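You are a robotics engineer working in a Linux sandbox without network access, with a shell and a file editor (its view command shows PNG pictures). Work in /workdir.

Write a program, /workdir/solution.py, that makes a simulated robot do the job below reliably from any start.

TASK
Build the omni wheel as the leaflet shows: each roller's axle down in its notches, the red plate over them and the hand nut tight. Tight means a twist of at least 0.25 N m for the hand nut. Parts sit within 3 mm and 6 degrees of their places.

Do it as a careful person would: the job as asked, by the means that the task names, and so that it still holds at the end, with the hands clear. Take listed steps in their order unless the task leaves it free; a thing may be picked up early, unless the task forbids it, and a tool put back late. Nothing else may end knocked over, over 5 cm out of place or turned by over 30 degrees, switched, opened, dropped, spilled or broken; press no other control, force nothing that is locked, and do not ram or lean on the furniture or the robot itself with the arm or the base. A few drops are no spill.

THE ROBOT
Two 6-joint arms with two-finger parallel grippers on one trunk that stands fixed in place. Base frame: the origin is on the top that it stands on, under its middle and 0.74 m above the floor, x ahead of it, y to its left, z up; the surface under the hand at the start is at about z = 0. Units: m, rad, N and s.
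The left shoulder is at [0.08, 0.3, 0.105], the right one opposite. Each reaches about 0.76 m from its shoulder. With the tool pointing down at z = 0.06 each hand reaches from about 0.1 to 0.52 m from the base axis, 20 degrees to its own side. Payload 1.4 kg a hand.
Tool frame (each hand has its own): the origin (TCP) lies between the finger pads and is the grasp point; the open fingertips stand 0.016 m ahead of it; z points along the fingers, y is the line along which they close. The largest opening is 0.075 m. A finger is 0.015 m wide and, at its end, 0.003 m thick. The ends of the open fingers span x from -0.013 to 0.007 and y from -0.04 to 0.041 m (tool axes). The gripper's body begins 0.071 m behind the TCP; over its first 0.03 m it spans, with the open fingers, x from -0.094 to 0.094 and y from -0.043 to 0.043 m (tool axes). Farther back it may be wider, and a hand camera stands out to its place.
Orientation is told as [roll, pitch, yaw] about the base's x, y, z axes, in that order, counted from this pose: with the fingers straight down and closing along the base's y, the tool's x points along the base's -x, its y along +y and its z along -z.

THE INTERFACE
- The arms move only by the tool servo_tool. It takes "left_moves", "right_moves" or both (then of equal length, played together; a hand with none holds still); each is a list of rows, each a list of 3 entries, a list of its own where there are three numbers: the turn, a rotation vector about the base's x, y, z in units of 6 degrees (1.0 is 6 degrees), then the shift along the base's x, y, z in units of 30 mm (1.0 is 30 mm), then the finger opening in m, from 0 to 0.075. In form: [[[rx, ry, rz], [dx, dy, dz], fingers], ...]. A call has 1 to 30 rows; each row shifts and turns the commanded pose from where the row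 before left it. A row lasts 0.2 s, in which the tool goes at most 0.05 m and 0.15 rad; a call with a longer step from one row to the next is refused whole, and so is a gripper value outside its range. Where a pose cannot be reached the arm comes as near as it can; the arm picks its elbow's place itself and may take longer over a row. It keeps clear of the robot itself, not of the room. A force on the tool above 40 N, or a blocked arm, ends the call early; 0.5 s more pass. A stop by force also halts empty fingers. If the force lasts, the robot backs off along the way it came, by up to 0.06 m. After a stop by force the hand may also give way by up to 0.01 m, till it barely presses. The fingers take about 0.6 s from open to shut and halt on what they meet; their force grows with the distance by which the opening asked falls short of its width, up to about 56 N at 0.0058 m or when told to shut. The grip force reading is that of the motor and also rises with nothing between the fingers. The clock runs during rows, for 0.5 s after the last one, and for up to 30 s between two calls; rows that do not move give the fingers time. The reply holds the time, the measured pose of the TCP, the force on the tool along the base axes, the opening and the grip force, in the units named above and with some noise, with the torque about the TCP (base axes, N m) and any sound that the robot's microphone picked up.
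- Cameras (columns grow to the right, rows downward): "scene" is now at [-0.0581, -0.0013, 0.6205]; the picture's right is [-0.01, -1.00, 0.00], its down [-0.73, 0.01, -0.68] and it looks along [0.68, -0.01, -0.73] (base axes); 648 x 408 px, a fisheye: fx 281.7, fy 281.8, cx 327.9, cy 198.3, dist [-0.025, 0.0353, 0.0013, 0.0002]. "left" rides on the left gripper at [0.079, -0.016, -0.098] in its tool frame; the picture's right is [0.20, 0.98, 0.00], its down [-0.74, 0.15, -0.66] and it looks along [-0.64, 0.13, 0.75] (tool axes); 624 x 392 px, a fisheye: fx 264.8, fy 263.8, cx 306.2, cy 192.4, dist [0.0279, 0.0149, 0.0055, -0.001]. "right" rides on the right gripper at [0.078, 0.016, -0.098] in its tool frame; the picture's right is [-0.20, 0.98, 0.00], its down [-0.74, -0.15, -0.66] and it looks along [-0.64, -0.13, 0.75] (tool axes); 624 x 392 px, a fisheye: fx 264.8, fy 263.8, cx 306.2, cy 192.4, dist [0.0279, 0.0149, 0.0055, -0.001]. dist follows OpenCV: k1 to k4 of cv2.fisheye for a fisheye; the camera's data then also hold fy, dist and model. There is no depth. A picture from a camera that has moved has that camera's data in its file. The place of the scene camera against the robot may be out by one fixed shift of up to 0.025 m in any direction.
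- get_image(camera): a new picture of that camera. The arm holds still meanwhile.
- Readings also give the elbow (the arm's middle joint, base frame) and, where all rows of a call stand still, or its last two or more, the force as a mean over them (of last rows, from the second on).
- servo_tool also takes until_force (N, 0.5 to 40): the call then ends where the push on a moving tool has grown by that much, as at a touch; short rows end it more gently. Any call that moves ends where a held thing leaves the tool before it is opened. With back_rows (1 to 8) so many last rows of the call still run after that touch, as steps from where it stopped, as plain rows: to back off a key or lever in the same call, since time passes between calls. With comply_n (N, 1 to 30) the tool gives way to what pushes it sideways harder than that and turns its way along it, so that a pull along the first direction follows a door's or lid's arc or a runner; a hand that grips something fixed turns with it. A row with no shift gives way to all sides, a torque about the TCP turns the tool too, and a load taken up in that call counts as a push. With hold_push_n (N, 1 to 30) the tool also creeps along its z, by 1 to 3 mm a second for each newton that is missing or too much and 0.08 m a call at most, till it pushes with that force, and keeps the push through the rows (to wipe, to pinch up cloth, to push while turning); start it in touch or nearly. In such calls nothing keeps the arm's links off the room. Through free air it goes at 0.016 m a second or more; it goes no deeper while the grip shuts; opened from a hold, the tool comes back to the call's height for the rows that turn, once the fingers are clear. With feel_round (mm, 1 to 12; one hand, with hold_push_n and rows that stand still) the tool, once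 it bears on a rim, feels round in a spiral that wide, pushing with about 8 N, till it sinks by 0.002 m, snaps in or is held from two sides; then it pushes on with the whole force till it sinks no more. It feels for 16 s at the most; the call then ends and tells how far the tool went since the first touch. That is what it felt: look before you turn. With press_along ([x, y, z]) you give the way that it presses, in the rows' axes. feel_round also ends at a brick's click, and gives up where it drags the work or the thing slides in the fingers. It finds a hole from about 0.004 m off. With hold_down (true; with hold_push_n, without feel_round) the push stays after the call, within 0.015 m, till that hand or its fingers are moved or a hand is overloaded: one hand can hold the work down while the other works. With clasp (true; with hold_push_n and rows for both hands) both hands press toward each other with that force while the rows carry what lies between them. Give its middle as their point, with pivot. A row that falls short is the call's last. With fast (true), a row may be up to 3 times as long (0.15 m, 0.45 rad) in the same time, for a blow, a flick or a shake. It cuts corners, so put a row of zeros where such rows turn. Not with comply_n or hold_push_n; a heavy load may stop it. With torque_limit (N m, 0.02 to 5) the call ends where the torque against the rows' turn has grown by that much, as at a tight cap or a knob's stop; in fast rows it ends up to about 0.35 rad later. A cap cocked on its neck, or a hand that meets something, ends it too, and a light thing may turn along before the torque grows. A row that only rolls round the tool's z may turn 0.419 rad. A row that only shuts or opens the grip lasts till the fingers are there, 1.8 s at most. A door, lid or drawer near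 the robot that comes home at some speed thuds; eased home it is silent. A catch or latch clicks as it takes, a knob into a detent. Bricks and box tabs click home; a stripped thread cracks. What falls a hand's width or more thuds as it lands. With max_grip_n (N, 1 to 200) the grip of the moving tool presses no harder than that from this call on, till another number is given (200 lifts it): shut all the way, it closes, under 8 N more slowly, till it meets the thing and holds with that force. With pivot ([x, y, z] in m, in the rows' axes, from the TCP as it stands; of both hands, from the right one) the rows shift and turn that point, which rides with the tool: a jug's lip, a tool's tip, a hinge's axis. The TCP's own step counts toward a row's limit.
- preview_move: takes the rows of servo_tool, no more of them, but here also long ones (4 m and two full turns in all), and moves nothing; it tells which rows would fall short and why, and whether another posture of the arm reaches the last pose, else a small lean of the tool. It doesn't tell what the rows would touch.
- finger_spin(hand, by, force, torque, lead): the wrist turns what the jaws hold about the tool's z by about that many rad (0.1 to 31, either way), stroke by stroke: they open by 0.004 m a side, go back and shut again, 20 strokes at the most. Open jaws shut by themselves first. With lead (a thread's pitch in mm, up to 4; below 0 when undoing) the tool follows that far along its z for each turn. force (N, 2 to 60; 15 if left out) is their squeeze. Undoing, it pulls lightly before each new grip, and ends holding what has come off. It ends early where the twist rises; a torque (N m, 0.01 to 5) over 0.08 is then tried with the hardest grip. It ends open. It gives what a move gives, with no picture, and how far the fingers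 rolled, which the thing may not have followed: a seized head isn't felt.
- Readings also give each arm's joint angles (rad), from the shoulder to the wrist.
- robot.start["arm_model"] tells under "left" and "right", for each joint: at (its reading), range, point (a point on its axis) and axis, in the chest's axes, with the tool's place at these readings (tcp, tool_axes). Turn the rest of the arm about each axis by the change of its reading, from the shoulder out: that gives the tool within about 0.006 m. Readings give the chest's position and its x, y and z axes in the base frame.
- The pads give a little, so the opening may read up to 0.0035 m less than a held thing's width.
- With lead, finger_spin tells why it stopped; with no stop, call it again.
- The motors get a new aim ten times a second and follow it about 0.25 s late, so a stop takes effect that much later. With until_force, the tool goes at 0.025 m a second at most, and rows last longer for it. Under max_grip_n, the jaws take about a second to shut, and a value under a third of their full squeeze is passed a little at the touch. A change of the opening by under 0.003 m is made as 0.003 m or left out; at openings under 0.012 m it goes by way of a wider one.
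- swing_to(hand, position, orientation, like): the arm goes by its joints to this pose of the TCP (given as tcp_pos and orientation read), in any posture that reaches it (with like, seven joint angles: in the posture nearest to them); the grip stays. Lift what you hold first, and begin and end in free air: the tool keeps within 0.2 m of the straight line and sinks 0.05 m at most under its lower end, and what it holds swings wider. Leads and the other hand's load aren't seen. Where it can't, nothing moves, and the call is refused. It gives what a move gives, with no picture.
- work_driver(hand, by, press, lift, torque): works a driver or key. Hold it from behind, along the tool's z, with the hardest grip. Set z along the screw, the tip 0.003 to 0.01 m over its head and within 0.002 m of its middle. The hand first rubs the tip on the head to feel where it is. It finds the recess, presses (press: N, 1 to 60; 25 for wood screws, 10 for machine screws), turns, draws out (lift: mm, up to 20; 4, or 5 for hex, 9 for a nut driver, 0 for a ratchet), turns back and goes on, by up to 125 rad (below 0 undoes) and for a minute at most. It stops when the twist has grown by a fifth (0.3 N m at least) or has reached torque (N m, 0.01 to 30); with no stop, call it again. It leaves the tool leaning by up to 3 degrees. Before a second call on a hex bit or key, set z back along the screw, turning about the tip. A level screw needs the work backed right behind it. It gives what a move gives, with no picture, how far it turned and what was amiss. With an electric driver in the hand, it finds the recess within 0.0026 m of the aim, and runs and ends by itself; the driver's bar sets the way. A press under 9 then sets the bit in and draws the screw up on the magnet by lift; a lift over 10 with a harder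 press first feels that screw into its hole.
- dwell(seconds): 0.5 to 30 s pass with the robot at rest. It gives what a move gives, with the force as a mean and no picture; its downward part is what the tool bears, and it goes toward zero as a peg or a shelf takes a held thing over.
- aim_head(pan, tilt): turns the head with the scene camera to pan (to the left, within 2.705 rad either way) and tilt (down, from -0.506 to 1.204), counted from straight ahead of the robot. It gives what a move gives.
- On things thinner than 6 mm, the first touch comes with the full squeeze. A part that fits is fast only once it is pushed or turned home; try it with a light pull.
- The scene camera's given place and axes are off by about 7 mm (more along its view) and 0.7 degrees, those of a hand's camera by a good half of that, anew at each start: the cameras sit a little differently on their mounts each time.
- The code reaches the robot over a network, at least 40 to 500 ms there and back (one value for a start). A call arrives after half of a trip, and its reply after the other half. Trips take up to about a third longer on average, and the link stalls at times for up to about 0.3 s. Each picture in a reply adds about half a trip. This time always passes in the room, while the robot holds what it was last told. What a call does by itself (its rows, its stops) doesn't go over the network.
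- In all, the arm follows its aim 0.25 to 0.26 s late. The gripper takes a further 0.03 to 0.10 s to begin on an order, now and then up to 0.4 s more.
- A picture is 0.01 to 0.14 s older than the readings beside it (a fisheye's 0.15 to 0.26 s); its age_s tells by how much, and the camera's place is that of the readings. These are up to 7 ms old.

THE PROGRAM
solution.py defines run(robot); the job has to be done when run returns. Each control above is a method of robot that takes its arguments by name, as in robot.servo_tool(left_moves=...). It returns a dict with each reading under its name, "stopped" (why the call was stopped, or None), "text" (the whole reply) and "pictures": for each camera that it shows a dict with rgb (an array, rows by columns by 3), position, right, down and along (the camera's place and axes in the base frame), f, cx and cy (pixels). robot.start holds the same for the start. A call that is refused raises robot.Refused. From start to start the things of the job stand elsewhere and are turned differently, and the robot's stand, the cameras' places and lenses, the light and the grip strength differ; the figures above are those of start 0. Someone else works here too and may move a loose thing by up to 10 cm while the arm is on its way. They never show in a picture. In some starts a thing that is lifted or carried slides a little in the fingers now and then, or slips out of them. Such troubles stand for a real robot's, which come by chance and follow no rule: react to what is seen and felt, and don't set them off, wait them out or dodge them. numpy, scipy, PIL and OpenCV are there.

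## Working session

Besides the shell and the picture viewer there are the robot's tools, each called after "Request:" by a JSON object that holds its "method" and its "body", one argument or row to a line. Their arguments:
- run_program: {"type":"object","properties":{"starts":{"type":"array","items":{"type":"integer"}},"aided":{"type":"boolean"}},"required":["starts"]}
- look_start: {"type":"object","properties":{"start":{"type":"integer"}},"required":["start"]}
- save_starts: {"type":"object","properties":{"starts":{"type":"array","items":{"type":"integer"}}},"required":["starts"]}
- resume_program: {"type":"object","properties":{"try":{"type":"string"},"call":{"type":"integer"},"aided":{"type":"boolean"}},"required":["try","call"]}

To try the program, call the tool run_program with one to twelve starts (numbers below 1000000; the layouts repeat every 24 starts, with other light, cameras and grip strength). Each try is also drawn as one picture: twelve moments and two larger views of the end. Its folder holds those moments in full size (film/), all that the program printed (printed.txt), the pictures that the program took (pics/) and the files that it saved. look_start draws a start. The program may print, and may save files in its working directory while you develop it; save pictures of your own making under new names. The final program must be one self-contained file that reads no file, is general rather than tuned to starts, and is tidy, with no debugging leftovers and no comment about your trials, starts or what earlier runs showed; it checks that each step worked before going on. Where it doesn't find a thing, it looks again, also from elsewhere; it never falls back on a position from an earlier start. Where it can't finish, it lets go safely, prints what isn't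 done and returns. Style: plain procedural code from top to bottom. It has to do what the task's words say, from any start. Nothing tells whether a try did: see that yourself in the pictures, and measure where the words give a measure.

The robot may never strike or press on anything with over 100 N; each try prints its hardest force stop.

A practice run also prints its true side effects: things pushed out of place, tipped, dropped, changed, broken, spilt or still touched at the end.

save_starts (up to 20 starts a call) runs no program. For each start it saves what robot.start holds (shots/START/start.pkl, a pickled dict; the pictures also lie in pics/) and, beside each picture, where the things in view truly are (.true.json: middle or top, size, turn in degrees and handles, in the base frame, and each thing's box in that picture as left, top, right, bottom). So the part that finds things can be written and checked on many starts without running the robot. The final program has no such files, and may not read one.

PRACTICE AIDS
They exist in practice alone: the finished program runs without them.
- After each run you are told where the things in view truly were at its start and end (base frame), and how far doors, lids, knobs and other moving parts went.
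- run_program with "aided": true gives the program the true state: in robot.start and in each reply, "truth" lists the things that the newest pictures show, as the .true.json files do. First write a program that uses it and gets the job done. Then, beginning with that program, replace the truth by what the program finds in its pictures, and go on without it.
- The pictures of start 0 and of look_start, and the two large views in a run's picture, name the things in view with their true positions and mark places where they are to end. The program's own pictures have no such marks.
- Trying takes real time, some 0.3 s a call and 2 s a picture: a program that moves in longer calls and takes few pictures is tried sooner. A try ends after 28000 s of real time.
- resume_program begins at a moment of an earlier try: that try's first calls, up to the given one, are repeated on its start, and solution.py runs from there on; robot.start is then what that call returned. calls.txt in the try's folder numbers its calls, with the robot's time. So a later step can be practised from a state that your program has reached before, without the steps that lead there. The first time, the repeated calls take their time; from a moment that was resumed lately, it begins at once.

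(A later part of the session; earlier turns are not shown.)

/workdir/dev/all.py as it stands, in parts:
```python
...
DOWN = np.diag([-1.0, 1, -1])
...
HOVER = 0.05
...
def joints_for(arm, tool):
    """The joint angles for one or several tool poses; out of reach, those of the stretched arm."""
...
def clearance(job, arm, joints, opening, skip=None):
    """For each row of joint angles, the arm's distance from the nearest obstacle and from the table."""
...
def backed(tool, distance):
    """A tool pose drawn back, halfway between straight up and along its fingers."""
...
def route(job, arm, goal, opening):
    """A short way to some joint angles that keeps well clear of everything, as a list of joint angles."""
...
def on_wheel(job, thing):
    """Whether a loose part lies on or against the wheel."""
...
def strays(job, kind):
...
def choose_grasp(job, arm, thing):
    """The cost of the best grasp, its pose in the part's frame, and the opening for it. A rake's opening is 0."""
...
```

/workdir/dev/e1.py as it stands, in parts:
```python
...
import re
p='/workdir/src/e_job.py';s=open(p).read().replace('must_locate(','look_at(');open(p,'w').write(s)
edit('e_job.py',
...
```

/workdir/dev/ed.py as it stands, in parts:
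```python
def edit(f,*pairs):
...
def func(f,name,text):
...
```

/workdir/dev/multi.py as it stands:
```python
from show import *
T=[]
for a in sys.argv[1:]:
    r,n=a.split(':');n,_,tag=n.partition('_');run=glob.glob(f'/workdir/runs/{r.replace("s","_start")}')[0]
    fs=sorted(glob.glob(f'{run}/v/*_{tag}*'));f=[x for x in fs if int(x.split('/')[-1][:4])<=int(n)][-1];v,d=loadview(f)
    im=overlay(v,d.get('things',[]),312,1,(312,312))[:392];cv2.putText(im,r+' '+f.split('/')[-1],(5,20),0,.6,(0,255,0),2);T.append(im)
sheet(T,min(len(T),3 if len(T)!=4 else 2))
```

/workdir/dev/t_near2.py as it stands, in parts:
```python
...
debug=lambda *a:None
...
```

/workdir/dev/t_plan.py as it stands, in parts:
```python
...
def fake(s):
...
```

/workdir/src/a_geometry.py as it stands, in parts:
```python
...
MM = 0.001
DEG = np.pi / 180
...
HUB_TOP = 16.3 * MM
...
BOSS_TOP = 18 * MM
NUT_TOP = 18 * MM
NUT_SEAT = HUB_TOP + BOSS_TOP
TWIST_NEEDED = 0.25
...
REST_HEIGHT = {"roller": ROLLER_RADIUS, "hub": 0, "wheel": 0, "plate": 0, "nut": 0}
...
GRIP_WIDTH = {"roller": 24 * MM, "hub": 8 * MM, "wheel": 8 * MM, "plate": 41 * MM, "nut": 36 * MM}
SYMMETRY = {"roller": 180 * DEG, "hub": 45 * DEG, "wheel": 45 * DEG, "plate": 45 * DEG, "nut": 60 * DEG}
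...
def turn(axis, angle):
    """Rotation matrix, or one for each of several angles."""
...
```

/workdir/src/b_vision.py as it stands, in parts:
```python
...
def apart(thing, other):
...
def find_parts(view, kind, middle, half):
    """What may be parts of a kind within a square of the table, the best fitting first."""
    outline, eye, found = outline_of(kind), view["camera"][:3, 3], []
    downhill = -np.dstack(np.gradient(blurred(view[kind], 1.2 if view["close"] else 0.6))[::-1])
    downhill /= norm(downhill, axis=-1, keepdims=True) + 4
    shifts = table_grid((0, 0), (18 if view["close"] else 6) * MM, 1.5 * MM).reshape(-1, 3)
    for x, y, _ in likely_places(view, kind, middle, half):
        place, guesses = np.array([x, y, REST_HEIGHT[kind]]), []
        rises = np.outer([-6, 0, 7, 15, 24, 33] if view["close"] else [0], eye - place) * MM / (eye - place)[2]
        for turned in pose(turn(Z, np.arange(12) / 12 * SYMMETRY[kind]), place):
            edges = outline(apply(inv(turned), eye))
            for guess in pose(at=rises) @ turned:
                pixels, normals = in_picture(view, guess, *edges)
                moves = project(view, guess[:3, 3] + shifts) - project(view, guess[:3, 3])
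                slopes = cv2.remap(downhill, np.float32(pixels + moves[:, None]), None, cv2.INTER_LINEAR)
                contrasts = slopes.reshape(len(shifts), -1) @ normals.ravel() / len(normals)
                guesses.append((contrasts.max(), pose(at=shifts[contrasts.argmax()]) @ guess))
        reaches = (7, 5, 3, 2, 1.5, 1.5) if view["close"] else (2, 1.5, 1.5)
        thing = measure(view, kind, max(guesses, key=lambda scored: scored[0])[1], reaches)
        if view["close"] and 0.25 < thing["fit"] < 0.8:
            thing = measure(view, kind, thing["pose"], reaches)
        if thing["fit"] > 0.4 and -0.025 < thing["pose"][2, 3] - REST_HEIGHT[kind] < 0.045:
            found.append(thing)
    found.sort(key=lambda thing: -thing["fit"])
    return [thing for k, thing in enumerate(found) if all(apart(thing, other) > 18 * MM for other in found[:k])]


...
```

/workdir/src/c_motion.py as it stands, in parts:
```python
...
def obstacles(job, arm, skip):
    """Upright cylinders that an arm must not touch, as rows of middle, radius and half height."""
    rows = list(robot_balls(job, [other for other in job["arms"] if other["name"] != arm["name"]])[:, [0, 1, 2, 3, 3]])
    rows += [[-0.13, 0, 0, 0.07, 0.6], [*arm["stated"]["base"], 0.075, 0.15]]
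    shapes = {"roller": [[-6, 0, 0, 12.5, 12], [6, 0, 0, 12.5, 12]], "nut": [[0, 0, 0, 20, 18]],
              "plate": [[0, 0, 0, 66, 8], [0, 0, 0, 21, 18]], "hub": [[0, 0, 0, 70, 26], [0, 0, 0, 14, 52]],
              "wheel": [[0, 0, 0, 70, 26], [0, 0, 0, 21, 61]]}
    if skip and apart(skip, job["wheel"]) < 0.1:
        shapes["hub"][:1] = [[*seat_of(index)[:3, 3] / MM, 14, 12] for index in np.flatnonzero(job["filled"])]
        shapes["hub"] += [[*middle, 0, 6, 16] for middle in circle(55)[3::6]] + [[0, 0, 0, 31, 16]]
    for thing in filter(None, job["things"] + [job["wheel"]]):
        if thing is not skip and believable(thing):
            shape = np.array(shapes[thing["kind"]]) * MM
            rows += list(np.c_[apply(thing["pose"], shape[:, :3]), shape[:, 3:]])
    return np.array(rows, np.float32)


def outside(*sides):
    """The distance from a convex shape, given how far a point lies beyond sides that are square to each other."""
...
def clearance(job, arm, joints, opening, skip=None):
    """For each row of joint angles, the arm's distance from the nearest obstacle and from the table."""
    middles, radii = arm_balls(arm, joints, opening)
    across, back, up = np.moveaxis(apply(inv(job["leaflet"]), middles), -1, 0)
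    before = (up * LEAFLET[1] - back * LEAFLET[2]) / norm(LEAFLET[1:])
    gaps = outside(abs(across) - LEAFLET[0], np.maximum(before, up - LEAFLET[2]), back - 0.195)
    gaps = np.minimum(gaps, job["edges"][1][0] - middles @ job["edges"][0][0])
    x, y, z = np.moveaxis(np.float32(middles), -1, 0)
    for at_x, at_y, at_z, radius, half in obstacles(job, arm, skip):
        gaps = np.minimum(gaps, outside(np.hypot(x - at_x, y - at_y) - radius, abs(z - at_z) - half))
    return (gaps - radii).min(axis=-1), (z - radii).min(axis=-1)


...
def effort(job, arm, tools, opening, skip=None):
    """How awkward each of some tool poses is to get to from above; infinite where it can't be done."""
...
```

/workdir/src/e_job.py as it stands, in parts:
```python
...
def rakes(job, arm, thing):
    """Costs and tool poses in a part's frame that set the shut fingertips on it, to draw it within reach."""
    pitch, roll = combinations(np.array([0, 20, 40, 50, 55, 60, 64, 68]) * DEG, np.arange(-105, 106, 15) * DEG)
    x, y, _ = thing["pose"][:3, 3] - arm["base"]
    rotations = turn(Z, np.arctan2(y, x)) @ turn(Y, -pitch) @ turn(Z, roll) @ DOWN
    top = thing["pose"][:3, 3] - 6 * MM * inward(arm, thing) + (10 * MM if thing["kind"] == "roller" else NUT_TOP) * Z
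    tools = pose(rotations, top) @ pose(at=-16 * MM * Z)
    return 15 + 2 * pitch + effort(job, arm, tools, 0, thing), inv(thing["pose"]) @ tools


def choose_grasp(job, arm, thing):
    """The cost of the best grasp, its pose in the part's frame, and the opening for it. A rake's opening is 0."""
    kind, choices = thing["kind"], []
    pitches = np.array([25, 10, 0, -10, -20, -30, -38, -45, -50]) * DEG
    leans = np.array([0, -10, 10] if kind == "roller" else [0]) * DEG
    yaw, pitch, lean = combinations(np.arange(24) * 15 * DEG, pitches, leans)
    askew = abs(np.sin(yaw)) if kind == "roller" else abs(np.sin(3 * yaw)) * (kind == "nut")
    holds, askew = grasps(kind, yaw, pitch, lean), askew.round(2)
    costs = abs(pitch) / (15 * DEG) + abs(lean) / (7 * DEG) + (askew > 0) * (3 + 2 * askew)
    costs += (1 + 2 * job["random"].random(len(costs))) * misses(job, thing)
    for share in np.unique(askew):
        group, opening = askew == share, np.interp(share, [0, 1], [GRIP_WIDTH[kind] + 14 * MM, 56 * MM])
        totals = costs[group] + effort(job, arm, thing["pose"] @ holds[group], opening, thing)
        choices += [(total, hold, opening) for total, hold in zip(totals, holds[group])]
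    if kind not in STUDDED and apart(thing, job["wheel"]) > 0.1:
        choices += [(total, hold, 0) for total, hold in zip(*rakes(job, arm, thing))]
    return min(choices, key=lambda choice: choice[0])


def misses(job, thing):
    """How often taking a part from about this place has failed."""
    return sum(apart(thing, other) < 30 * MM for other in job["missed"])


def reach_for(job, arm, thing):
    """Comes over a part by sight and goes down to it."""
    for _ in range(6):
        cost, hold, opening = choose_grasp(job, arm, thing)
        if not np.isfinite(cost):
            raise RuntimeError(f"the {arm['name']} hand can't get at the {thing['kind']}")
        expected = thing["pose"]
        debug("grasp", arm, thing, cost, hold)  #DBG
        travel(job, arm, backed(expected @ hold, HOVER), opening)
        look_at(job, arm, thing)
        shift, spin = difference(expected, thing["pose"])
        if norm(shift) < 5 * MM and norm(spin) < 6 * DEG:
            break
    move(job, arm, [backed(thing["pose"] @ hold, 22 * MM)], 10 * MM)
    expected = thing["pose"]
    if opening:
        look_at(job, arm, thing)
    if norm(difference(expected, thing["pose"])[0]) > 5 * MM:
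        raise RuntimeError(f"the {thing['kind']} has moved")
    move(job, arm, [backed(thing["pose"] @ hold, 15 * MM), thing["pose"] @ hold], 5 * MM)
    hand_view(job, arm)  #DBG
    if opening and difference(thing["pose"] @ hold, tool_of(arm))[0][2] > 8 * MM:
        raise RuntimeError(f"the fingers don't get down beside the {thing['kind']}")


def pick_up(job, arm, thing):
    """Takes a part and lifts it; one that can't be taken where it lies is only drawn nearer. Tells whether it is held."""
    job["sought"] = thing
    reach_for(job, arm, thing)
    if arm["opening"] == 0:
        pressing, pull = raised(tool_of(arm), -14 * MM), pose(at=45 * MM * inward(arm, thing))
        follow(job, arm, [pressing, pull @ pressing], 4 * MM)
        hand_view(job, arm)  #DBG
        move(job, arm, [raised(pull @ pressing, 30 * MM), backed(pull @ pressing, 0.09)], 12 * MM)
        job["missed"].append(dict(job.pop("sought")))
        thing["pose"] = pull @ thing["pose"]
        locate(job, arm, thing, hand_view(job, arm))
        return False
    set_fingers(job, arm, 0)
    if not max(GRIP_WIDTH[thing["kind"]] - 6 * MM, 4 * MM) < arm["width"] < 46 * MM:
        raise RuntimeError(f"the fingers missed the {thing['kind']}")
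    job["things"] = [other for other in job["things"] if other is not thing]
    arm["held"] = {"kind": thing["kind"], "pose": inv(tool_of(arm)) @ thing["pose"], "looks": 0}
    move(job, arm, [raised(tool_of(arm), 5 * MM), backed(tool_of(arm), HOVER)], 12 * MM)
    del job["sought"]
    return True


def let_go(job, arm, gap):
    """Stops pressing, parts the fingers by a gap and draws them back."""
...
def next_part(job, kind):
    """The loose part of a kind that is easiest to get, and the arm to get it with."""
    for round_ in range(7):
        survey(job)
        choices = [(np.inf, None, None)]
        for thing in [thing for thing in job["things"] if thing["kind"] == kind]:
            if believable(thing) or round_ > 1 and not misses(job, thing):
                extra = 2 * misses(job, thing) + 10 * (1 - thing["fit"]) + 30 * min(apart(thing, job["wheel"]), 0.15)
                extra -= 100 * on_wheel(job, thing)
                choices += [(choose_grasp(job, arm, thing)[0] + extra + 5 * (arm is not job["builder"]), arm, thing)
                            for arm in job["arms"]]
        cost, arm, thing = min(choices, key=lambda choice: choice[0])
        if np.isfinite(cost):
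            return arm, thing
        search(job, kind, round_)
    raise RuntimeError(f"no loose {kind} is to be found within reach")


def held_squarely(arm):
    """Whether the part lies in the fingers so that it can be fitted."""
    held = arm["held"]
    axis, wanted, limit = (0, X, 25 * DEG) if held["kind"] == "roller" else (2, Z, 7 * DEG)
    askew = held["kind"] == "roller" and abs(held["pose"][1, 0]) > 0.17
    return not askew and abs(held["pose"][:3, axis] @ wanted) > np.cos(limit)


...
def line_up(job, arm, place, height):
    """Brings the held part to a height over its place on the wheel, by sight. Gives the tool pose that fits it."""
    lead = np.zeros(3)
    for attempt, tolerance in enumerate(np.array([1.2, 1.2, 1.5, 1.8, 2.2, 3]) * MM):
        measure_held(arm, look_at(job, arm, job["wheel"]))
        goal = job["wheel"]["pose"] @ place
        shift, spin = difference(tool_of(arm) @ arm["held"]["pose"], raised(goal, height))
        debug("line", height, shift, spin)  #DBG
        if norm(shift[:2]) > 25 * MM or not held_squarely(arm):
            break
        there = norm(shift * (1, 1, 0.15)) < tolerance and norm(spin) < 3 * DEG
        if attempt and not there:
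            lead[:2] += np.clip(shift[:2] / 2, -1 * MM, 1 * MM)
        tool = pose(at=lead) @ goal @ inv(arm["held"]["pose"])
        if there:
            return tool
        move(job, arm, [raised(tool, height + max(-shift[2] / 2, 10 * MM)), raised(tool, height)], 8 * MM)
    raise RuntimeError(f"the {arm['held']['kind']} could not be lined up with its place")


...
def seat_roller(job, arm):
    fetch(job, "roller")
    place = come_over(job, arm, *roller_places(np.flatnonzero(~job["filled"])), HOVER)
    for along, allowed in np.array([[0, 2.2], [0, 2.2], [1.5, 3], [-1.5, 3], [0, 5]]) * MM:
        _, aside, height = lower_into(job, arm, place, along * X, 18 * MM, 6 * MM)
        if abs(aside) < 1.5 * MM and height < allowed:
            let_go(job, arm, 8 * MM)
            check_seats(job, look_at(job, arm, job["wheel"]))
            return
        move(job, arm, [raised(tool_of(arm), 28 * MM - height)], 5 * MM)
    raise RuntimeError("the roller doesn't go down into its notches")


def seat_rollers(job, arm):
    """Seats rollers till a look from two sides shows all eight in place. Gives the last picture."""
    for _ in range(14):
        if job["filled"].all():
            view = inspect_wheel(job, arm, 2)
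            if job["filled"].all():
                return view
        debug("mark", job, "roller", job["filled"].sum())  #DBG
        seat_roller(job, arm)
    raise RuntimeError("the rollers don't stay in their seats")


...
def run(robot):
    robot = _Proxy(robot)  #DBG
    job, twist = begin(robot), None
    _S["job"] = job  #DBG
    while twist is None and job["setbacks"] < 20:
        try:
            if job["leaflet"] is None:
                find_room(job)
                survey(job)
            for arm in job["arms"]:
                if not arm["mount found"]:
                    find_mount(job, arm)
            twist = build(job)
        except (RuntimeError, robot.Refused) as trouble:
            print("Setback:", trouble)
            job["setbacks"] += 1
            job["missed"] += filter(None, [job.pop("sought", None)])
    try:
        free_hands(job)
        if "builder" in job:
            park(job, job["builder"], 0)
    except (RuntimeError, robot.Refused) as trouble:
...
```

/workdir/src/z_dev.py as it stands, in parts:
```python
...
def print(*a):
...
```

View /workdir/dev/m.png

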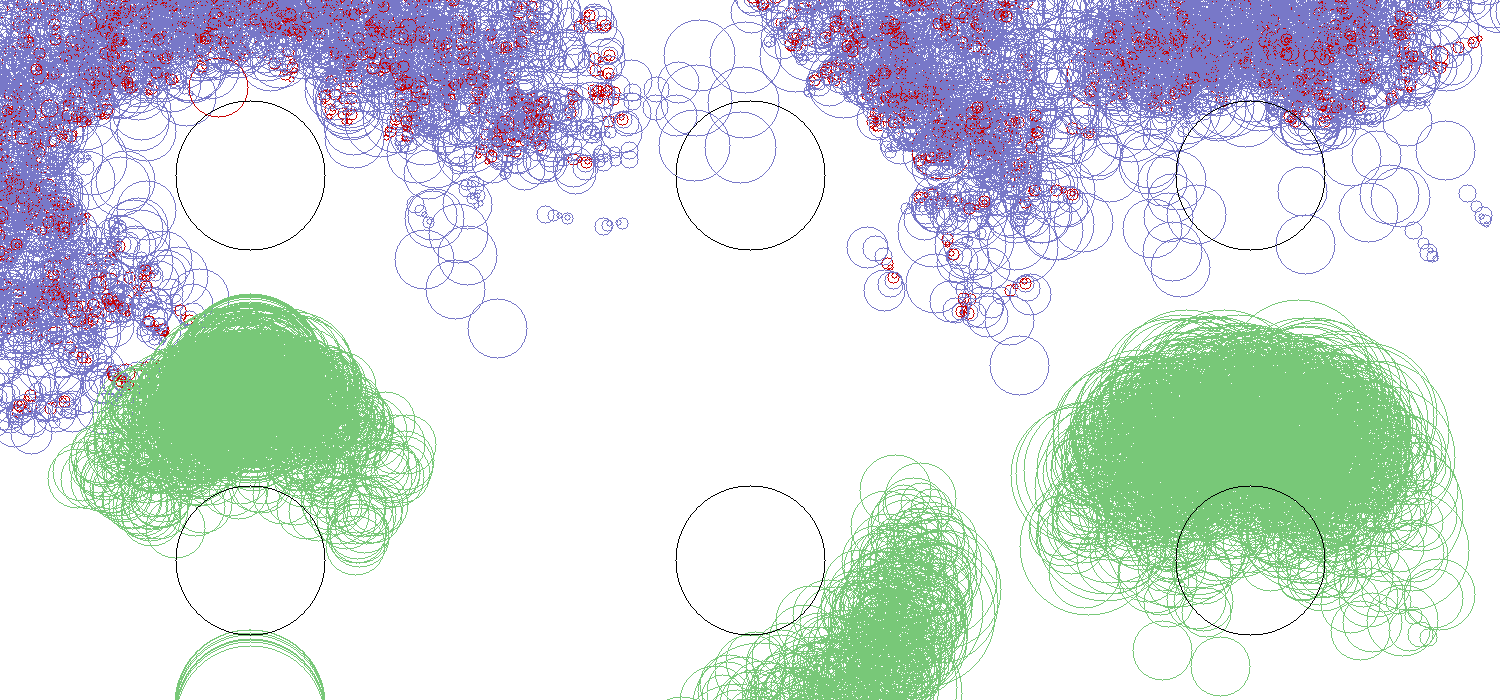

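```bash
cd /workdir/dev; X='seats\|survey\|room\|MARK'; ./L 023_start4 105 109 "$X" 150; ./L 023_start19 234 238 "$X" 150;  ./L 023_start6 416 420 "$X" 150; ./L 023_start3 152 158 "$X\|lag" 150; ./L 023_start4 192 210 "$X\|lag\|  > \|learn" 170; ./L 023_start4 270 290 "$X\|lag\|learn hub" 170; python multi.py 023s4:107 023s19:236 023s6:418 023s4:210_h
```

```text
[105] > servo r 8 [ -1.3 2.7 -27.9] t 183.4 [ 430.4 -218.6 44.1] F [0.7, -0.8, 0.6] Tz 0.05 w 0.0385 
[105] lag [ 0.3 -0.7 2.3] [ 0.3 -0.4 -0. ]
[106] learn roller fit 0.78 seen 1.00 sur 1 miss [-0.4 -0.1 1.1 3. 1.3 0.4] err [ 0.2 0. 0.1 -1. -0.6 0.1] at [ 432.7 -212.5 12.6 0.7 -0.3 58.6] ([0.4
[107] > servo r 10 [ 0.3 0.2 -21.7] t 186.7 [ 429.4 -218.7 32.2] F [2.5, 1.9, 6.4] Tz -0.02 w 0.0385 
[107] lag [-1. -0.9 12. ] [ 0.3 -0.5 -0.3]
[108] > servo r 7 [ 1. 0.9 -12. ] t 188.7 [ 429.3 -218.5 31.6] F [-1.3, 0.2, 10.1] Tz -0.05 w 0.0385 
[108] lag [-1.1 -0.7 11.4] [ 0.1 -0.5 -0.1]
[109] ## Setback: the fingers don't get down beside the roller

[234] learn roller fit 0.83 seen 1.00 sur 1550 miss [-0.6 -0.7 5.7 -1.5 3.1 0. ] err [-0.2 -0.9 1. -0.7 -1. 1.3] at [315.8 -83.4 16.5 -0.4 0.6 54.2] (
[235] > servo r 8 [ 1.7 0.2 -26.4] t 365.1 [310. -86.1 48.2] F [0.2, 1.3, 0.8] Tz 0.01 w 0.0385 
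[235] lag [0.4 1.5 1.6] [ 0.2 -0.4 -0.1]
[236] learn roller fit 0.75 seen 1.00 sur 1 miss [-0.5 0.6 1.2 2.3 0.9 0.2] err [-0.3 -0.9 1. -0.7 -0.9 1.4] at [315.6 -83.3 17.1 -0.3 0.8 54.4] ([0.3
[237] > servo r 10 [ -0.6 -0.1 -21.6] t 368.2 [309.2 -86.8 34.5] F [1.1, 1.5, 6.7] Tz -0.02 w 0.0385 
[237] lag [0.2 0.8 9.5] [ 0.1 -0.2 -0.2]
[238] ## Setback: the fingers don't get down beside the roller

[416] learn roller fit 0.82 seen 1.00 sur 1898 miss [-0.3 1.7 3.1 0.1 2.1 -0. ] err [-0. 0.4 0.4 2.1 -2.4 0.2] at [325.9 -78.6 13.7 -0.1 0.2 46.2] ([0
[417] > servo r 8 [ -0.1 3.6 -28.8] t 937.5 [316.4 -77.3 45.6] F [-1.2, -2.1, 0.2] Tz -0.01 w 0.0384 
[417] lag [-0.3 -1.1 1.3] [ 0.5 0. -0. ]
[418] learn roller fit 0.80 seen 1.00 sur 3 miss [-2.5 0.3 1.6 0.1 1.3 0.2] err [-0.1 0.3 0. 2.5 -2.4 0.3] at [325.8 -79.2 14.2 -0.2 0.4 46.4] ([0.325
[419] > servo r 10 [ -1.1 -1. -21.5] t 940.8 [315.8 -77.4 32.8] F [1.1, 0.9, 4.9] Tz 0.07 w 0.0384 
[419] lag [ 0.2 -0.2 10. ] [ 0.6 -0.5 -0.2]
[420] ## Setback: the fingers don't get down beside the roller

[152] grasp right roller [ 718.4 -265.7 11.5 -0. 0. 37.7] 5.3 [ -0. -10. -50.]
[153] > servo r 21 [427.6 72.6 4.2] t 246.2 [ 689.1 -281.9 77.8] F [-4.3, -0.3, 0.2] Tz -0.02 w 0.0375 
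[154] learn roller fit 0.98 seen 1.00 sur 21475 miss [-3.8 6.4 0.8 -2.3 -0.3 -0. ] err [-0.7 -0.2 0.4 3.3 1.2 -1.6] at [ 712.5 -264.8 12. -0.2 -0.1 44
[154] grasp right roller [ 712.5 -264.8 12. -0.2 -0.1 44.4] 5.1 [ -0. -10. -50.]
[155] > servo r 5 [-4. -0.6 -0. ] t 248.1 [ 686.6 -278.7 77.9] F [-4.3, 1.4, -0.6] Tz -0.04 w 0.0375 
[156] learn roller fit 0.89 seen 1.00 sur 12 miss [-3.9 -2.3 0.7 3. 1. -0.8] err [-0.2 -0.2 0.4 3.4 1.4 -1.4] at [ 712.1 -265.2 12. -0. 0.1 44.4] ([0.
[157] > servo r 8 [ 9.5 3.9 -25. ] t 250.4 [ 695.5 -275.9 52.6] F [-6.1, 1.0, -1.3] Tz 0.04 w 0.0375 
[158] learn roller fit 0.89 seen 1.00 sur 123 miss [ 3.3 1.4 -0.9 -4.2 18.4 0.7] err [-0.4 -0.2 0.4 3.3 1.4 -1.7] at [ 714.2 -264. 11.8 -4.7 17.3 24.2
[158] ## Setback: a pose is out of the right arm's reach

[192] line 0.0 [-0.6 -0.2 1.3] [-0. 0.3 0.2]
[197] grasp right roller [ 140.1 -204.5 12.1 -0. 0. 34.1] 3.5 [ -0. -10. 25.]
[206] held roller fit 0.94/1.00 seen 0.64 [-5.4 -0.1 8.5] axis [-52.7 0.1 -22.6] was [-6.2 0.9 9.9] at [ 143.3 -197.1 60.4] ([0.146, -0.198, 0.059], 36.0, 0)
[208] held roller fit 0.91/1.00 seen 0.65 [-5.7 -0.2 8.9] axis [-52.3 -0.2 -23.4] was [-5.4 -0.1 8.5] at [ 413.9 -133.3 65.5] ([0.413, -0.131, 0.067], 146.0, 1)
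[208] line 18.0 [-8.6 5.7 32. ] [-0.2 0.3 0.4]
[210] held roller fit 0.74/1.00 seen 0.69 [-5.8 -0.1 8.6] axis [-47.9 1.6 -31.4] was [-5.5 -0.2 8.7] at [ 417.4 -136.2 35. ] ([0.416, -0.134, 0.036], 146.0, 0)
[210] line 18.0 [-0.6 0.3 3. ] [-0.2 9.7 2. ]
[210] ## Setback: the roller could not be lined up with its place

[270] grasp right plate [ 667.9 -379.2 -1. 0.2 0.2 35.1] 3.5 [-60. 0. -45.]
[271] > servo r 23 [ 260.1 -128.3 -22.6] t 496.4 [ 644.6 -367.6 61.1] F [-7.2, -0.3, -1.9] Tz 0.04 w 0.0547 
[272] learn plate fit 0.94 seen 1.00 sur 122515 miss [ -1.6 -10.1 2.3 -0.9 0.4 0. ] err [ 0.2 -0.3 0.1 -0.5 -0.4 -0.4] at [ 672.8 -385.7 0.4 -0.4 0.3 34.6] ([0.671, -0.38
[272] grasp right plate [ 672.8 -385.7 0.4 -0.4 0.3 34.6] 3.2 [-60. 0. -45.]
[273] > servo r 4 [ 4.3 -7.9 2.8] t 498.1 [ 651.3 -373.6 66.1] F [-4.8, 0.2, -0.8] Tz -0.03 w 0.0547 
[274] learn plate fit 0.92 seen 1.00 sur 14 miss [-1.8 -2.3 0.2 -0. 0. -0.3] err [ 0.6 -0.3 0.3 -0.5 -0.4 -0.7] at [ 673.1 -386. 0.3 -0.3 0.2 34.4] ([0.671, -0.386, 0.009
[275] > servo r 8 [ 9.3 -7.5 -25.9] t 500.5 [ 658.9 -380.9 39.4] F [-3.9, 0.0, 0.0] Tz 0.02 w 0.0547 
[276] learn plate fit 0.89 seen 1.00 sur 1 miss [ 0.2 -0.4 0.1 0.1 0. 0.1] err [ 0.6 -0.1 0.2 -0.7 -0.5 -0.7] at [ 673. -386.2 0.4 -0.3 0.2 34.4] ([0.671, -0.386, 0.009],
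[277] > servo r 10 [ 7.8 -3.7 -20.3] t 503.3 [ 666.1 -385.1 21.8] F [-4.3, 1.0, 0.6] Tz -0.04 w 0.0547 
[279] > servo r 2 [0. 0. 0.] t 505.1 [ 667.8 -385.3 22.6] F [-1.2, 0.9, 1.5] Tz -0.02 w 0.041 
[280] > servo r 11 [-16.6 9.6 51.4] t 508.1 [ 653. -378.9 61.6] F [-0.4, 0.6, -1.0] Tz 0.0 w 0.0 stopped in row 9 (right hand): the held thing left the tool; the commande
[280] ## Setback: the right arm was stopped: stopped in row 9 (right hand): the held thing left the tool; the commanded pose is now the measured one
[281] > servo r 2 [0. 0. 0.] t 509.3 [ 652.9 -378.9 61.7] F [-0.9, -0.4, -0.7] Tz 0.01 w 0.014 
[282] > servo r 10 [-16. 7.9 42.8] t 512.0 [ 639.1 -371.6 101. ] F [3.6, -0.7, 0.0] Tz 0.04 w 0.014 
[284] > servo l 30 [-213.8 363.5 27.3] t 523.5 [ 62.4 536.6 115.3] F [0.2, -1.5, -0.2] Tz 0.04 w 0.0749 
[285] > servo l 7 [-46.1 7.4 -27.4] t 525.6 [ 17.9 545.3 89.9] F [1.0, -2.0, -1.2] Tz 0.0 w 0.0749 
[286] > servo r 19 [-254. 172.7 0.3] t 530.0 [ 385.1 -197.9 104.5] F [0.0, -0.3, -0.2] Tz 0.03 w 0.0749 
[288] > servo r 30 [-64.9 48.6 -21.2] t 537.8 [ 318.5 -149.1 85. ] F [1.4, 0.9, 0.6] Tz -0.07 w 0.0749 
[289] > servo r 16 [25. 8.1 -1.9] t 541.6 [ 343.1 -141.8 81.1] F [0.5, 0.7, 0.2] Tz -0.01 w 0.0749 
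```

View /workdir/dev/m.png

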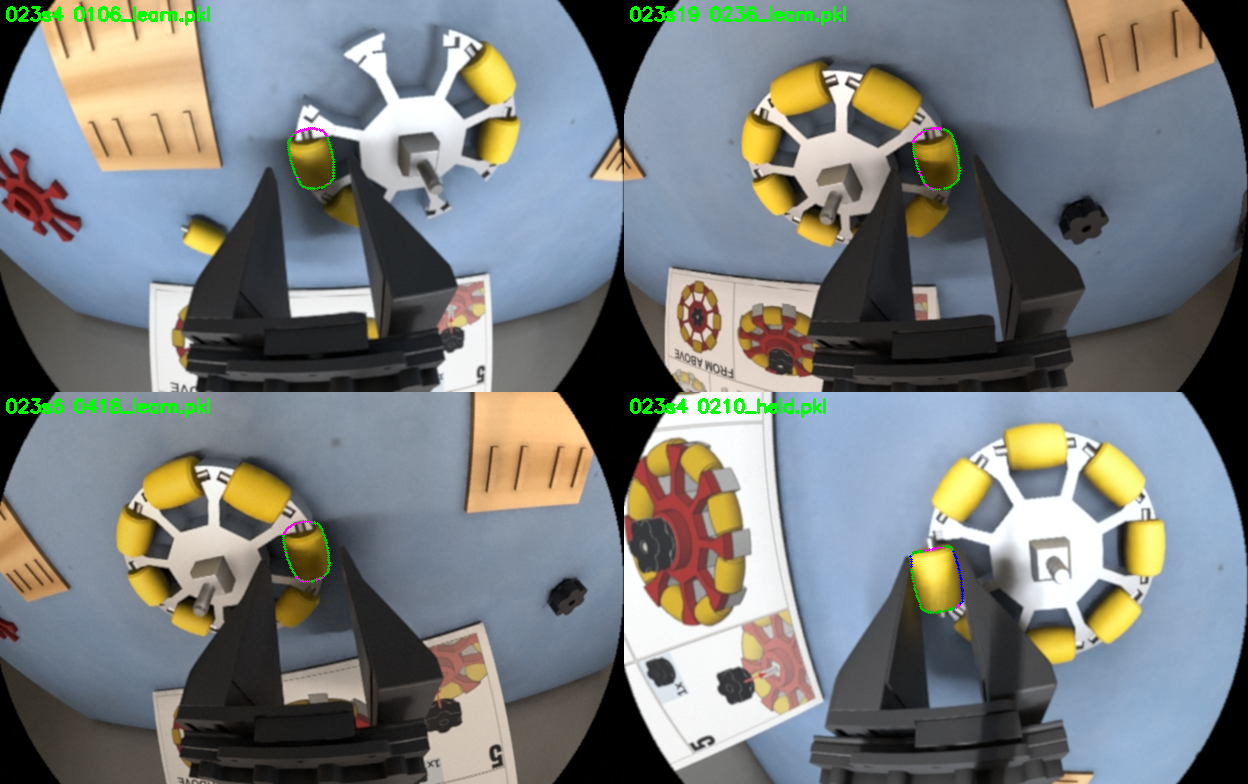

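```bash
cd /workdir/dev; python - <<'E'
import re,glob,numpy as np
A=[]
for f in sorted(glob.glob('/workdir/runs/02[23]*/dbg.txt')):
    if '022_start22' in f: continue
    for l in open(f):
        if '] seats' in l:
            for i,fit,off in re.findall(r'(\d):([\d.]+)/([\d.]+)',l):
                A.append((float(fit),float(off)))
                if float(off)>1.15: print(f.split('/')[-2].replace('_start','s')+':'+l.split()[0][1:-1],i,fit,off,end=' | ')
A=np.array(A);print();print(len(A),np.percentile(A,[0,1,5,50,95,99,100],axis=0).T)
E
./L 023_start19 228 233 'lag\|  > \|learn' 170; ./L 023_start4 98 104 'lag\|  > \|learn' 170;  ./L 023_start7 300 330 'lag\|  > \|learn' 170; ./L 023_start7 0 12 'lag\|  > \|learn' 250
```

```text
022s17:211 0 0.99 3.2 | 022s17:220 0 1.00 3.2 | 022s17:223 0 1.00 3.7 | 022s17:242 7 1.00 2.3 | 022s17:245 7 0.99 1.3 | 022s17:277 7 1.00 2.4 | 022s2:165 1 0.97 1.7 | 022s5:179 0 0.92 1.9 | 022s7:69 6 1.00 1.3 | 022s7:112 6 1.00 1.3 | 023s15:88 4 0.97 1.4 | 023s15:190 2 0.97 1.8 | 023s16:214 5 0.97 1.2 | 023s17:263 1 0.95 2.1 | 023s4:287 6 1.00 1.2 | 023s7:224 6 0.95 1.3 | 
958 [[0.82  0.89  0.95  1.    1.    1.    1.   ]
 [0.    0.1   0.2   0.5   0.9   1.343 3.7  ]]
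[231] seats [1 1 1 0 1 1 1 1] 4:0.97/0.3
[231] MARK roller 7 451
[232] survey h0.91[ 363. -117.] n0.75[277. 45.] r0.84[315. -83.] n0.45[402. -42.] p0.98[ 697. -473.]
[232] grasp right roller [315.3 -83.1 15. 0.1 -1.6 53.6] 4.9 [-0. 0. 0.]

[101] seats [1 0 0 1 1 0 0 0] 5:- 6:-
[101] MARK roller 3 223
[102] survey h0.93[ 385. -182.] n0.72[123. 204.] n0.43[ 640. -420.] p0.96[ 668. -379.] r1.00[ 140. -204.] r0.79[ 434. -213.] p0.48[ 662. -359.] n0.40[ 661. -325.] r0.95[ 
[102] grasp right roller [ 434. -213. 12.5 4.1 -2.7 58. ] 5.0 [-0. 0. 0.]

[301] nut 0.43 [ 0. 0.1 48.6 -0. 0. 16.7] ([0.15, -0.256, 0.009], 84.0, 0) ([0.312, -0.254, 0.026], 136.0, 0)
[301] MARK nut 668
[301] room 0 230.0
[302] survey w0.95[ 312. -253.]
[309] survey w0.95[ 312. -253.] n0.45[ 150. -256.]
[315] survey w0.95[ 312. -253.] n0.64[ 151. -256.] n0.41[ 207. -404.] n0.80[ 105. -498.] n0.80[ 161. -576.] n0.71[ 167. -609.] n0.63[ 111. -552.] n0.53[ 92. -552.]
[315] grasp right nut [ 104.9 -497.7 40.1 11.6 -37.1 52.9] 1.8 [-120. 0. -20.]
[317] missing nut [ 104.9 -497.7 40.1 11.6 -37.1 52.9]
[317] ## Setback: the nut is not where it was last seen
[318] survey w0.95[ 312. -253.] n0.47[ 150. -256.] n0.80[ 161. -576.] n0.71[ 167. -609.] n0.63[ 111. -552.] n0.53[ 92. -552.]
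[324] nut 0.22 [ 0.1 -0.1 32.5 0.1 0.1 19. ] ([0.15, -0.256, 0.009], 84.0, 0) ([0.312, -0.254, 0.026], 136.0, 0)
[324] MARK nut 747
[324] room 0 234.99999999999997
[325] survey w0.94[ 313. -253.] n0.70[ 151. -256.] n0.80[ 161. -576.] n0.71[ 167. -609.] n0.63[ 111. -552.] n0.53[ 92. -552.]
[325] grasp right nut [ 110.6 -552.2 12. 7. -31.8 54.7] 1.5 [-120. 0. -10.]
[327] missing nut [ 110.6 -552.2 12. 7. -31.8 54.7]
[327] ## Setback: the nut is not where it was last seen
[329] survey w0.94[ 313. -253.] n0.80[ 161. -576.] n0.71[ 167. -609.] n0.53[ 92. -552.]

[3] ## table [22. 27. 34. 52.] [0.5 0.3 0.3 1. ] [0.7 0.7 0. ]
[4] survey h0.79[ 311. -252.] p0.97[ 458. -584.] r1.00[ 258. -394.] r0.99[199. -31.] r0.99[114. -81.] r0.98[ 284. -125.] r0.97[ 492. -309.] r0.95[ 606. -539.] r0.95[ 558. -438.]
[6] mount left 1.0 [-4.7 1.2 2.6 0.2 0.3 0.1]
[8] mount right 0.95 [-7.5 -1.2 7.2 -0.7 0.1 0.2]
[9] survey h0.79[ 311. -252.] p0.97[ 458. -584.] r1.00[ 284. -125.] r1.00[ 257. -394.] r0.99[199. -31.] r0.99[ 492. -309.] r0.97[114. -81.] r0.94[ 558. -438.] r0.89[ 607. -539.]
```

```bash
cd /workdir/dev; ./L 023_start7 330 560 'lag\|  > \|learn\|room\|MARK\|\] nut\|missing' 120 | awk '!/survey/ || c++%5==0' | head -32; python - <<'E'
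import cv2,glob,numpy as np
def pic(run,n):
    calls=[l for l in open(f'/workdir/runs/{run}/calls.txt')]
    k=sum('get_image' in l for l in calls[:n]);fs=sorted(glob.glob(f'/workdir/runs/{run}/pics/*.png'));fs=[f for f in fs if '000_' not in f]
    print(calls[n-1][:60],fs[k-1]);return cv2.imread(fs[k-1])
A=[pic('023_start19',238),pic('023_start4',109),pic('023_start7',325)[:392,:624]]
cv2.imwrite('m.png',np.hstack([cv2.resize(a[20:260,190:430],None,fx=2,fy=2) for a in A[:2]]+[cv2.resize(A[2],(764,480))]))
E
```

```text
[335] survey w0.91[ 312. -253.] n0.80[ 161. -576.] n0.71[ 167. -609.] n0.53[ 92. -552.]
[335] grasp right nut [ 160.6 -576.1 27.7 24.2 -28.8 8. ] 3.8 [-60. 0. -20.]
[338] ## Setback: the nut is not where it was last seen
[346] grasp right nut [ 167.1 -608.8 12.6 20.1 -28.3 11.6] 1.1 [-120. 0. -10.]
[348] ## Setback: the nut is not where it was last seen
[364] survey w0.92[ 312. -253.] n0.41[ 40. -249.]
[371] grasp left nut [ 150.6 -256.3 1.1 -0. 0. 25. ] 4.2 [-120. 0. -50.]
[371] ## Setback: the left arm finds no free way
[392] survey w0.92[ 312. -253.] n0.70[ 151. -256.] n0.41[ 40. -249.]
[393] grasp left nut [ 150.6 -256.3 1.2 -0. 0. 24.7] 6.5 [-120. 0. -50.]
[393] ## Setback: the left arm finds no free way
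[415] grasp left nut [ 150.5 -256.2 1.2 -0. 0. 25. ] 8.5 [-120. 0. -50.]
[415] ## Setback: the left arm finds no free way
[416] survey w0.85[ 311. -253.] n0.70[ 151. -256.] n0.41[ 346. -455.] n0.41[ 40. -249.]
[437] grasp left nut [ 150.6 -256.3 1.1 -0. 0. 25.1] 8.6 [-120. 0. -50.]
[437] ## Setback: the left arm finds no free way
[445] survey w0.85[ 311. -253.] n0.40[ 40. -250.]
[458] grasp right nut [ 346.3 -456.1 0.3 0. -0.1 12.4] 0.1 [-60. 0. 0.]
[460] ## Setback: the nut is not where it was last seen
[476] survey w0.87[ 311. -253.] n0.49[ 150. -256.] n0.40[ 40. -250.]
[483] grasp left nut [ 150.5 -256.3 1.1 -0. 0. 24.9] 13.2 [-150. -0. -38.]
[483] ## Setback: the left arm finds no free way
[504] survey w0.91[ 311. -253.] n0.70[ 151. -256.] n0.40[ 40. -250.]
[505] grasp left nut [ 150.5 -256.3 1.2 -0. 0. 25. ] 12.5 [-120. 0. -50.]
[505] ## Setback: the left arm finds no free way
[527] grasp left nut [ 150.5 -256.2 1.3 -0. 0. 24.8] 15.1 [-150. -0. -38.]
[527] ## Setback: the left arm finds no free way
[528] survey w0.92[ 311. -253.] n0.70[ 150. -256.] n0.48[ 349. -458.] n0.40[ 40. -250.]
[549] grasp left nut [ 150.5 -256.3 1.1 -0. 0. 24.8] 13.8 [-120. 0. -45.]
[549] ## Setback: the left arm finds no free way
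[557] survey w0.89[ 311. -253.] n0.40[ 40. -250.]

238 368.3 s get_image
 /workdir/runs/023_start19/pics/269_right.png
109 188.8 s get_image
 /workdir/runs/023_start4/pics/131_right.png
325 615.9 s get_image
 /workdir/runs/023_start7/pics/359_scene.png
```

View /workdir/dev/m.png

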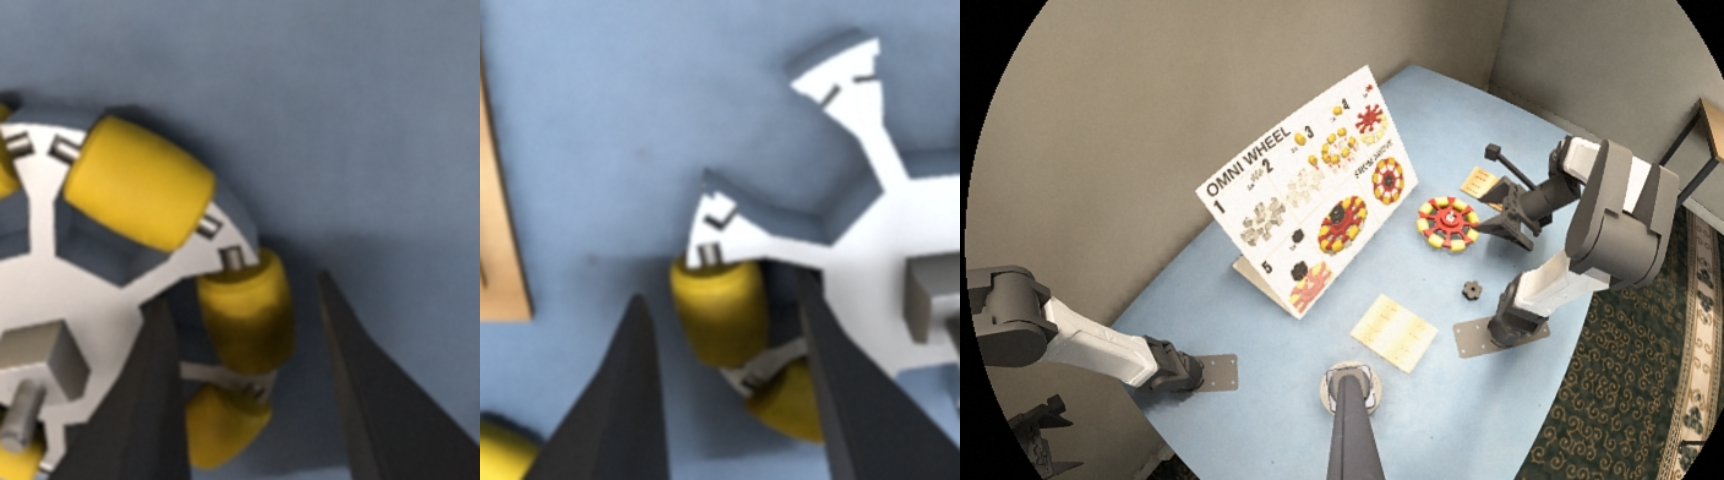

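```bash
cd /workdir/dev; cp -r ../src ../src_v3; cat > e2.py <<'E'
from ed import *
edit('a_geometry.py','NUT_SEAT = HUB_TOP + BOSS_TOP','NUT_SEAT = 33.5 * MM')
edit('b_vision.py','''        if thing["fit"] > 0.4 and -0.025 < thing["pose"][2, 3] - REST_HEIGHT[kind] < 0.045:
''','''        level = kind != "nut" or thing["pose"][2, 2] > np.cos(25 * DEG)
        if thing["fit"] > 0.4 and level and -0.025 < thing["pose"][2, 3] - REST_HEIGHT[kind] < 0.045:
''')
edit('c_motion.py','''[*arm["stated"]["base"], 0.075, 0.15]]''','''[*arm["stated"]["base"], 0.048, 0.19]]''',
'''    for at_x, at_y, at_z, radius, half in obstacles(job, arm, skip):
''','''    base_x, base_y, _ = abs(arm["stated"]["base"])
    gaps = np.minimum(gaps, outside(abs(x - base_x) - 0.04, abs(abs(y) - base_y) - 0.108, z - 0.075))  # the arms' feet
    for at_x, at_y, at_z, radius, half in obstacles(job, arm, skip):
''')
edit('e_job.py','''np.array([25, 10, 0,''','''np.array([42, 34, 25, 10, 0,''',
'''    costs += (1 + 2 * job["random"].random(len(costs))) * misses(job, thing)
    for share in np.unique(askew):
        group, opening = askew == share, np.interp(share, [0, 1], [GRIP_WIDTH[kind] + 14 * MM, 56 * MM])
''','''    costs += bad_luck(job, arm, thing, thing["pose"] @ holds)
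    narrowest = GRIP_WIDTH[kind] + (9 if kind == "roller" and on_wheel(job, thing) else 14) * MM
    for share in np.unique(askew):
        group, opening = askew == share, np.interp(share, [0, 1], [narrowest, 56 * MM])
''',
'''    return 15 + 2 * pitch + effort(job, arm, tools, 0, thing), inv(thing["pose"]) @ tools
''','''    costs = 15 + 2 * pitch + effort(job, arm, tools, 0, thing) + bad_luck(job, arm, thing, tools)
    return costs, inv(thing["pose"]) @ tools
''',
'''        expected = thing["pose"]
        debug("grasp"''','''        expected = thing["pose"]
        job["attempt"] = {"pose": expected, "arm": arm["name"], "tool": expected @ hold}
        debug("grasp"''',
'''    job["sought"] = thing
''','',
'''        job["missed"].append(dict(job.pop("sought")))
''','''        job["missed"].append(job.pop("attempt"))
''',
'''    del job["sought"]''','''    del job["attempt"]''',
'''job.pop("sought", None)''','''job.pop("attempt", None)''',
'''extra = 2 * misses(job, thing) + 10''','''extra = 10''',
'''if norm(shift[:2]) > 25 * MM or not held_squarely(arm):''','''if norm(shift[:2]) > 25 * MM or not held_squarely(arm, 1.4):''',
'''            let_go(job, arm, 8 * MM)
''','''            job["filled"][round(np.arctan2(place[1, 3], place[0, 3]) / SYMMETRY["hub"])] = True
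            let_go(job, arm, 8 * MM)
''',
'''        if job["filled"].all():
            view = inspect''','''        if job["filled"].all() or strays(job, "roller"):
            view = inspect''')
func('e_job.py','misses','''
def misses(job, thing):
    """The attempts to take a part from about this place that have failed."""
    return [attempt for attempt in job["missed"] if apart(thing, attempt) < 25 * MM]


def bad_luck(job, arm, thing, tools):
    """A cost for tool poses that grows with each failed attempt, most for the same arm turned the same way."""
    costs = np.zeros(len(tools))
    for attempt in misses(job, thing):
        unlike = np.sum((tools - attempt["tool"])[:, :3, :3] ** 2, axis=(1, 2))
        costs += 2 + (attempt["arm"] == arm["name"]) * (2 + 6 * np.exp(-3 * unlike))
    return costs
''')
func('e_job.py','held_squarely','''
def held_squarely(arm, slack=1.0):
    """Whether the part lies in the fingers so that it can be measured and fitted."""
    axle, _, upward = arm["held"]["pose"][:3, :3].T
    if arm["held"]["kind"] == "roller":
        return abs(axle[1]) < 0.17 and abs(axle @ turn(Y, 4 * DEG) @ X) > np.cos(19 * DEG * slack)
    return abs(upward[2]) > np.cos(7 * DEG * slack)
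''')
E
python e2.py; cat t_plan.py | head -30; cat t_near2.py
```

```text
from load import *
import os,builtins
LY=pickle.load(open('layouts.pkl','rb'));B=[np.array([.06,.3,0]),np.array([.06,-.3,0])]
if not os.path.exists('leaf.pkl'):
    LF={}
    for s in range(24):
        c=pickle.load(open(f'../shots/{s}/start.pkl','rb'))['pictures']['scene'];v=prepare(c,stated_camera(c));v['camera']=true_head_camera(v,B)
        L=find_leaflet(v);v['hidden']=leaflet_mask(v,L);LF[s]=(L,find_table(v,L))
    pickle.dump(LF,open('leaf.pkl','wb'))
LF=pickle.load(open('leaf.pkl','rb'))
def fake(s):
    job=begin(None);job['leaflet'],job['edges']=LF[s]
    for a in job['arms']: a.update(read=pose(turn(Z,70*DEG*a['side']),a['base'])@pose(DOWN,(.25,0,.1)),width=.075)
    for t in LY[s]:
        k=t['name'].split()[-1]
        if k in RADIUS:
            th=dict(kind=k,pose=pose(turn(Z,t['yaw']*DEG),[*t['centre'][:2],t['centre'][2] if k=='roller' else 0]),fit=1,seen=1)
            if k=='hub': job['wheel']=th
            else: job['things'].append(th)
    job['builder']=job['arms'][1];return job
def seats(job):
    arm=job['builder'];hold=grasps('roller',*np.zeros((3,1)))[0];arm['held']=dict(kind='roller',pose=inv(hold))
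    index, flip, lean = combinations(np.arange(8), [0, np.pi], np.array([0, -10, 10, -18, 18]) * DEG)
    tools=job['wheel']['pose']@seat_of(index) @ pose(turn(Z, flip) @ turn(X, lean))@hold
    c=(abs(lean)/(6*DEG)+effort(dict(job,things=[]),arm,tools,.03,job['wheel'])).reshape(8,-1).min(1);arm['held']=None;return c
def nutrange(job):
    arm=job['builder'];tools=raised(job['wheel']['pose'],.035)@grasps('nut',*combinations(np.arange(72)*5*DEG,[0],[0]))
    j=joints_for(arm,tools);ok=reachable(arm,j,.15)&(clearance(dict(job,things=[]),arm,j,.054,job['wheel'])[0]>.015)
    return 5*max(len(x) for x in ''.join('01'[int(o)] for o in np.r_[ok,ok]).split('0'))
if __name__=='__main__':
from t_plan import *
debug=lambda *a:None
for s in range(24):
    job=fake(s)
    for t in job['things']:
        c=[choose_grasp(job,a,t) for a in job['arms']]
        if min(x[0] for x in c)>6: print(s,t['kind'],t['pose'][:2,3]*1000,*[(round(x[0],1),round(x[2]*1000),Rotation.from_matrix(x[1][:3,:3]@DOWN).as_euler('ZXY',True).round()) for x in c])
```

```bash
cd /workdir/dev; cat > t_near2.py <<'E'
from t_plan import *
debug=lambda *a:None
for s in range(24):
    job=fake(s)
    for t in job['things']:
        j2=dict(job,things=[x for x in job['things'] if x is t or t['kind']=='roller' or x['kind']=='nut'])
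        c=[choose_grasp(j2,a,t) for a in job['arms']];o=[]
        for a,x in zip(job['arms'],c):
            if np.isfinite(x[0]):
                T=t['pose']@x[1];ok=0
                best=x[0]+5*(a['side']>0)<=min(c[0][0]+5,c[1][0])
                if best or min(y[0] for y in c)>6:
                    for _ in range(2):
                        try: route(j2,a,joints_for(a,backed(T,HOVER)),x[2]);ok+=1
                        except RuntimeError: pass
                    o.append((best and ok<2,f"{a['name'][0]} {x[0]:.1f} op{x[2]*1000:.0f} {Rotation.from_matrix(x[1][:3,:3]@DOWN).as_euler('ZXY',True).round()} gap {clearance(j2,a,joints_for(a,T[None]),x[2],t)[0][0]*1000:.0f} route {ok}"))
        if min(x[0] for x in c)>6 or any(b for b,_ in o) or (s,t['kind']) in [(7,'nut'),(4,'nut')]: print(s,t['kind'],t['pose'][:2,3]*1000,*[x for _,x in o],sep=' | ')
E
time python t_near2.py; python t_body.py | tail -3
```

```text
3 | roller | [ 708. -264.] | r 7.9 op47 [150.   0. -50.] gap 18 route 2
3 | roller | [ 625. -276.] | r 7.2 op54 [120.   0. -30.] gap 41 route 2
4 | nut | [123. 204.] | l 2.3 op50 [60.  0. 25.] gap 15 route 0
5 | roller | [ 777. -349.] | r 17.5 op0 [73. 60. -0.] gap 51 route 2
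6 | roller | [-14. 216.] | l 10.5 op38 [180.  10.   0.] gap -2 route 0 | r 16.1 op55 [ 75. -10. -20.] gap -2 route 1
7 | nut | [ 150. -256.] | r 2.3 op50 [-120.    0.   25.] gap 15 route 2
10 | roller | [281. 188.] | r 2.7 op38 [180.   0. -30.] gap 29 route 1
11 | plate | [ 687. -568.] | r 8.8 op55 [-45.   0. -50.] gap 56 route 2
15 | roller | [43. 73.] | l 8.8 op38 [-0.  0. 25.] gap -0 route 0 | r 8.9 op38 [-0.  0. 25.] gap -0 route 2
17 | roller | [ 665. -632.] | r 17.4 op0 [-176.   50.   -0.] gap 20 route 2
20 | roller | [ 572. -267.] | r 8.7 op55 [ 75.   0. -30.] gap 9 route 2
21 | roller | [254. 226.] | r 3.6 op38 [ -0.   0. -45.] gap 32 route 1
21 | nut | [323. 265.] | r 3.5 op50 [-120.    0.  -45.] gap 46 route 0
22 | roller | [378.  89.] | r 2.0 op38 [ -0.   0. -20.] gap 15 route 1
22 | nut | [358.  44.] | r 0.7 op50 [-60.   0.   0.] gap 29 route 0
23 | plate | [ 726. -452.] | r 17.2 op0 [-18.  48. -17.] gap 49 route 2
0 317 [-24.6 -15.1  -7.4  -3.8   2.7   8.8  13.9]
1 87 [-21.  -16.8  -4.5   2.3  10.4  18.6  22.1]
2 150 [-30.7 -25.7 -16.6  -6.8   0.    8.1  11. ]
real	3m49.797s
user	3m47.477s
sys	0m0.696s
```

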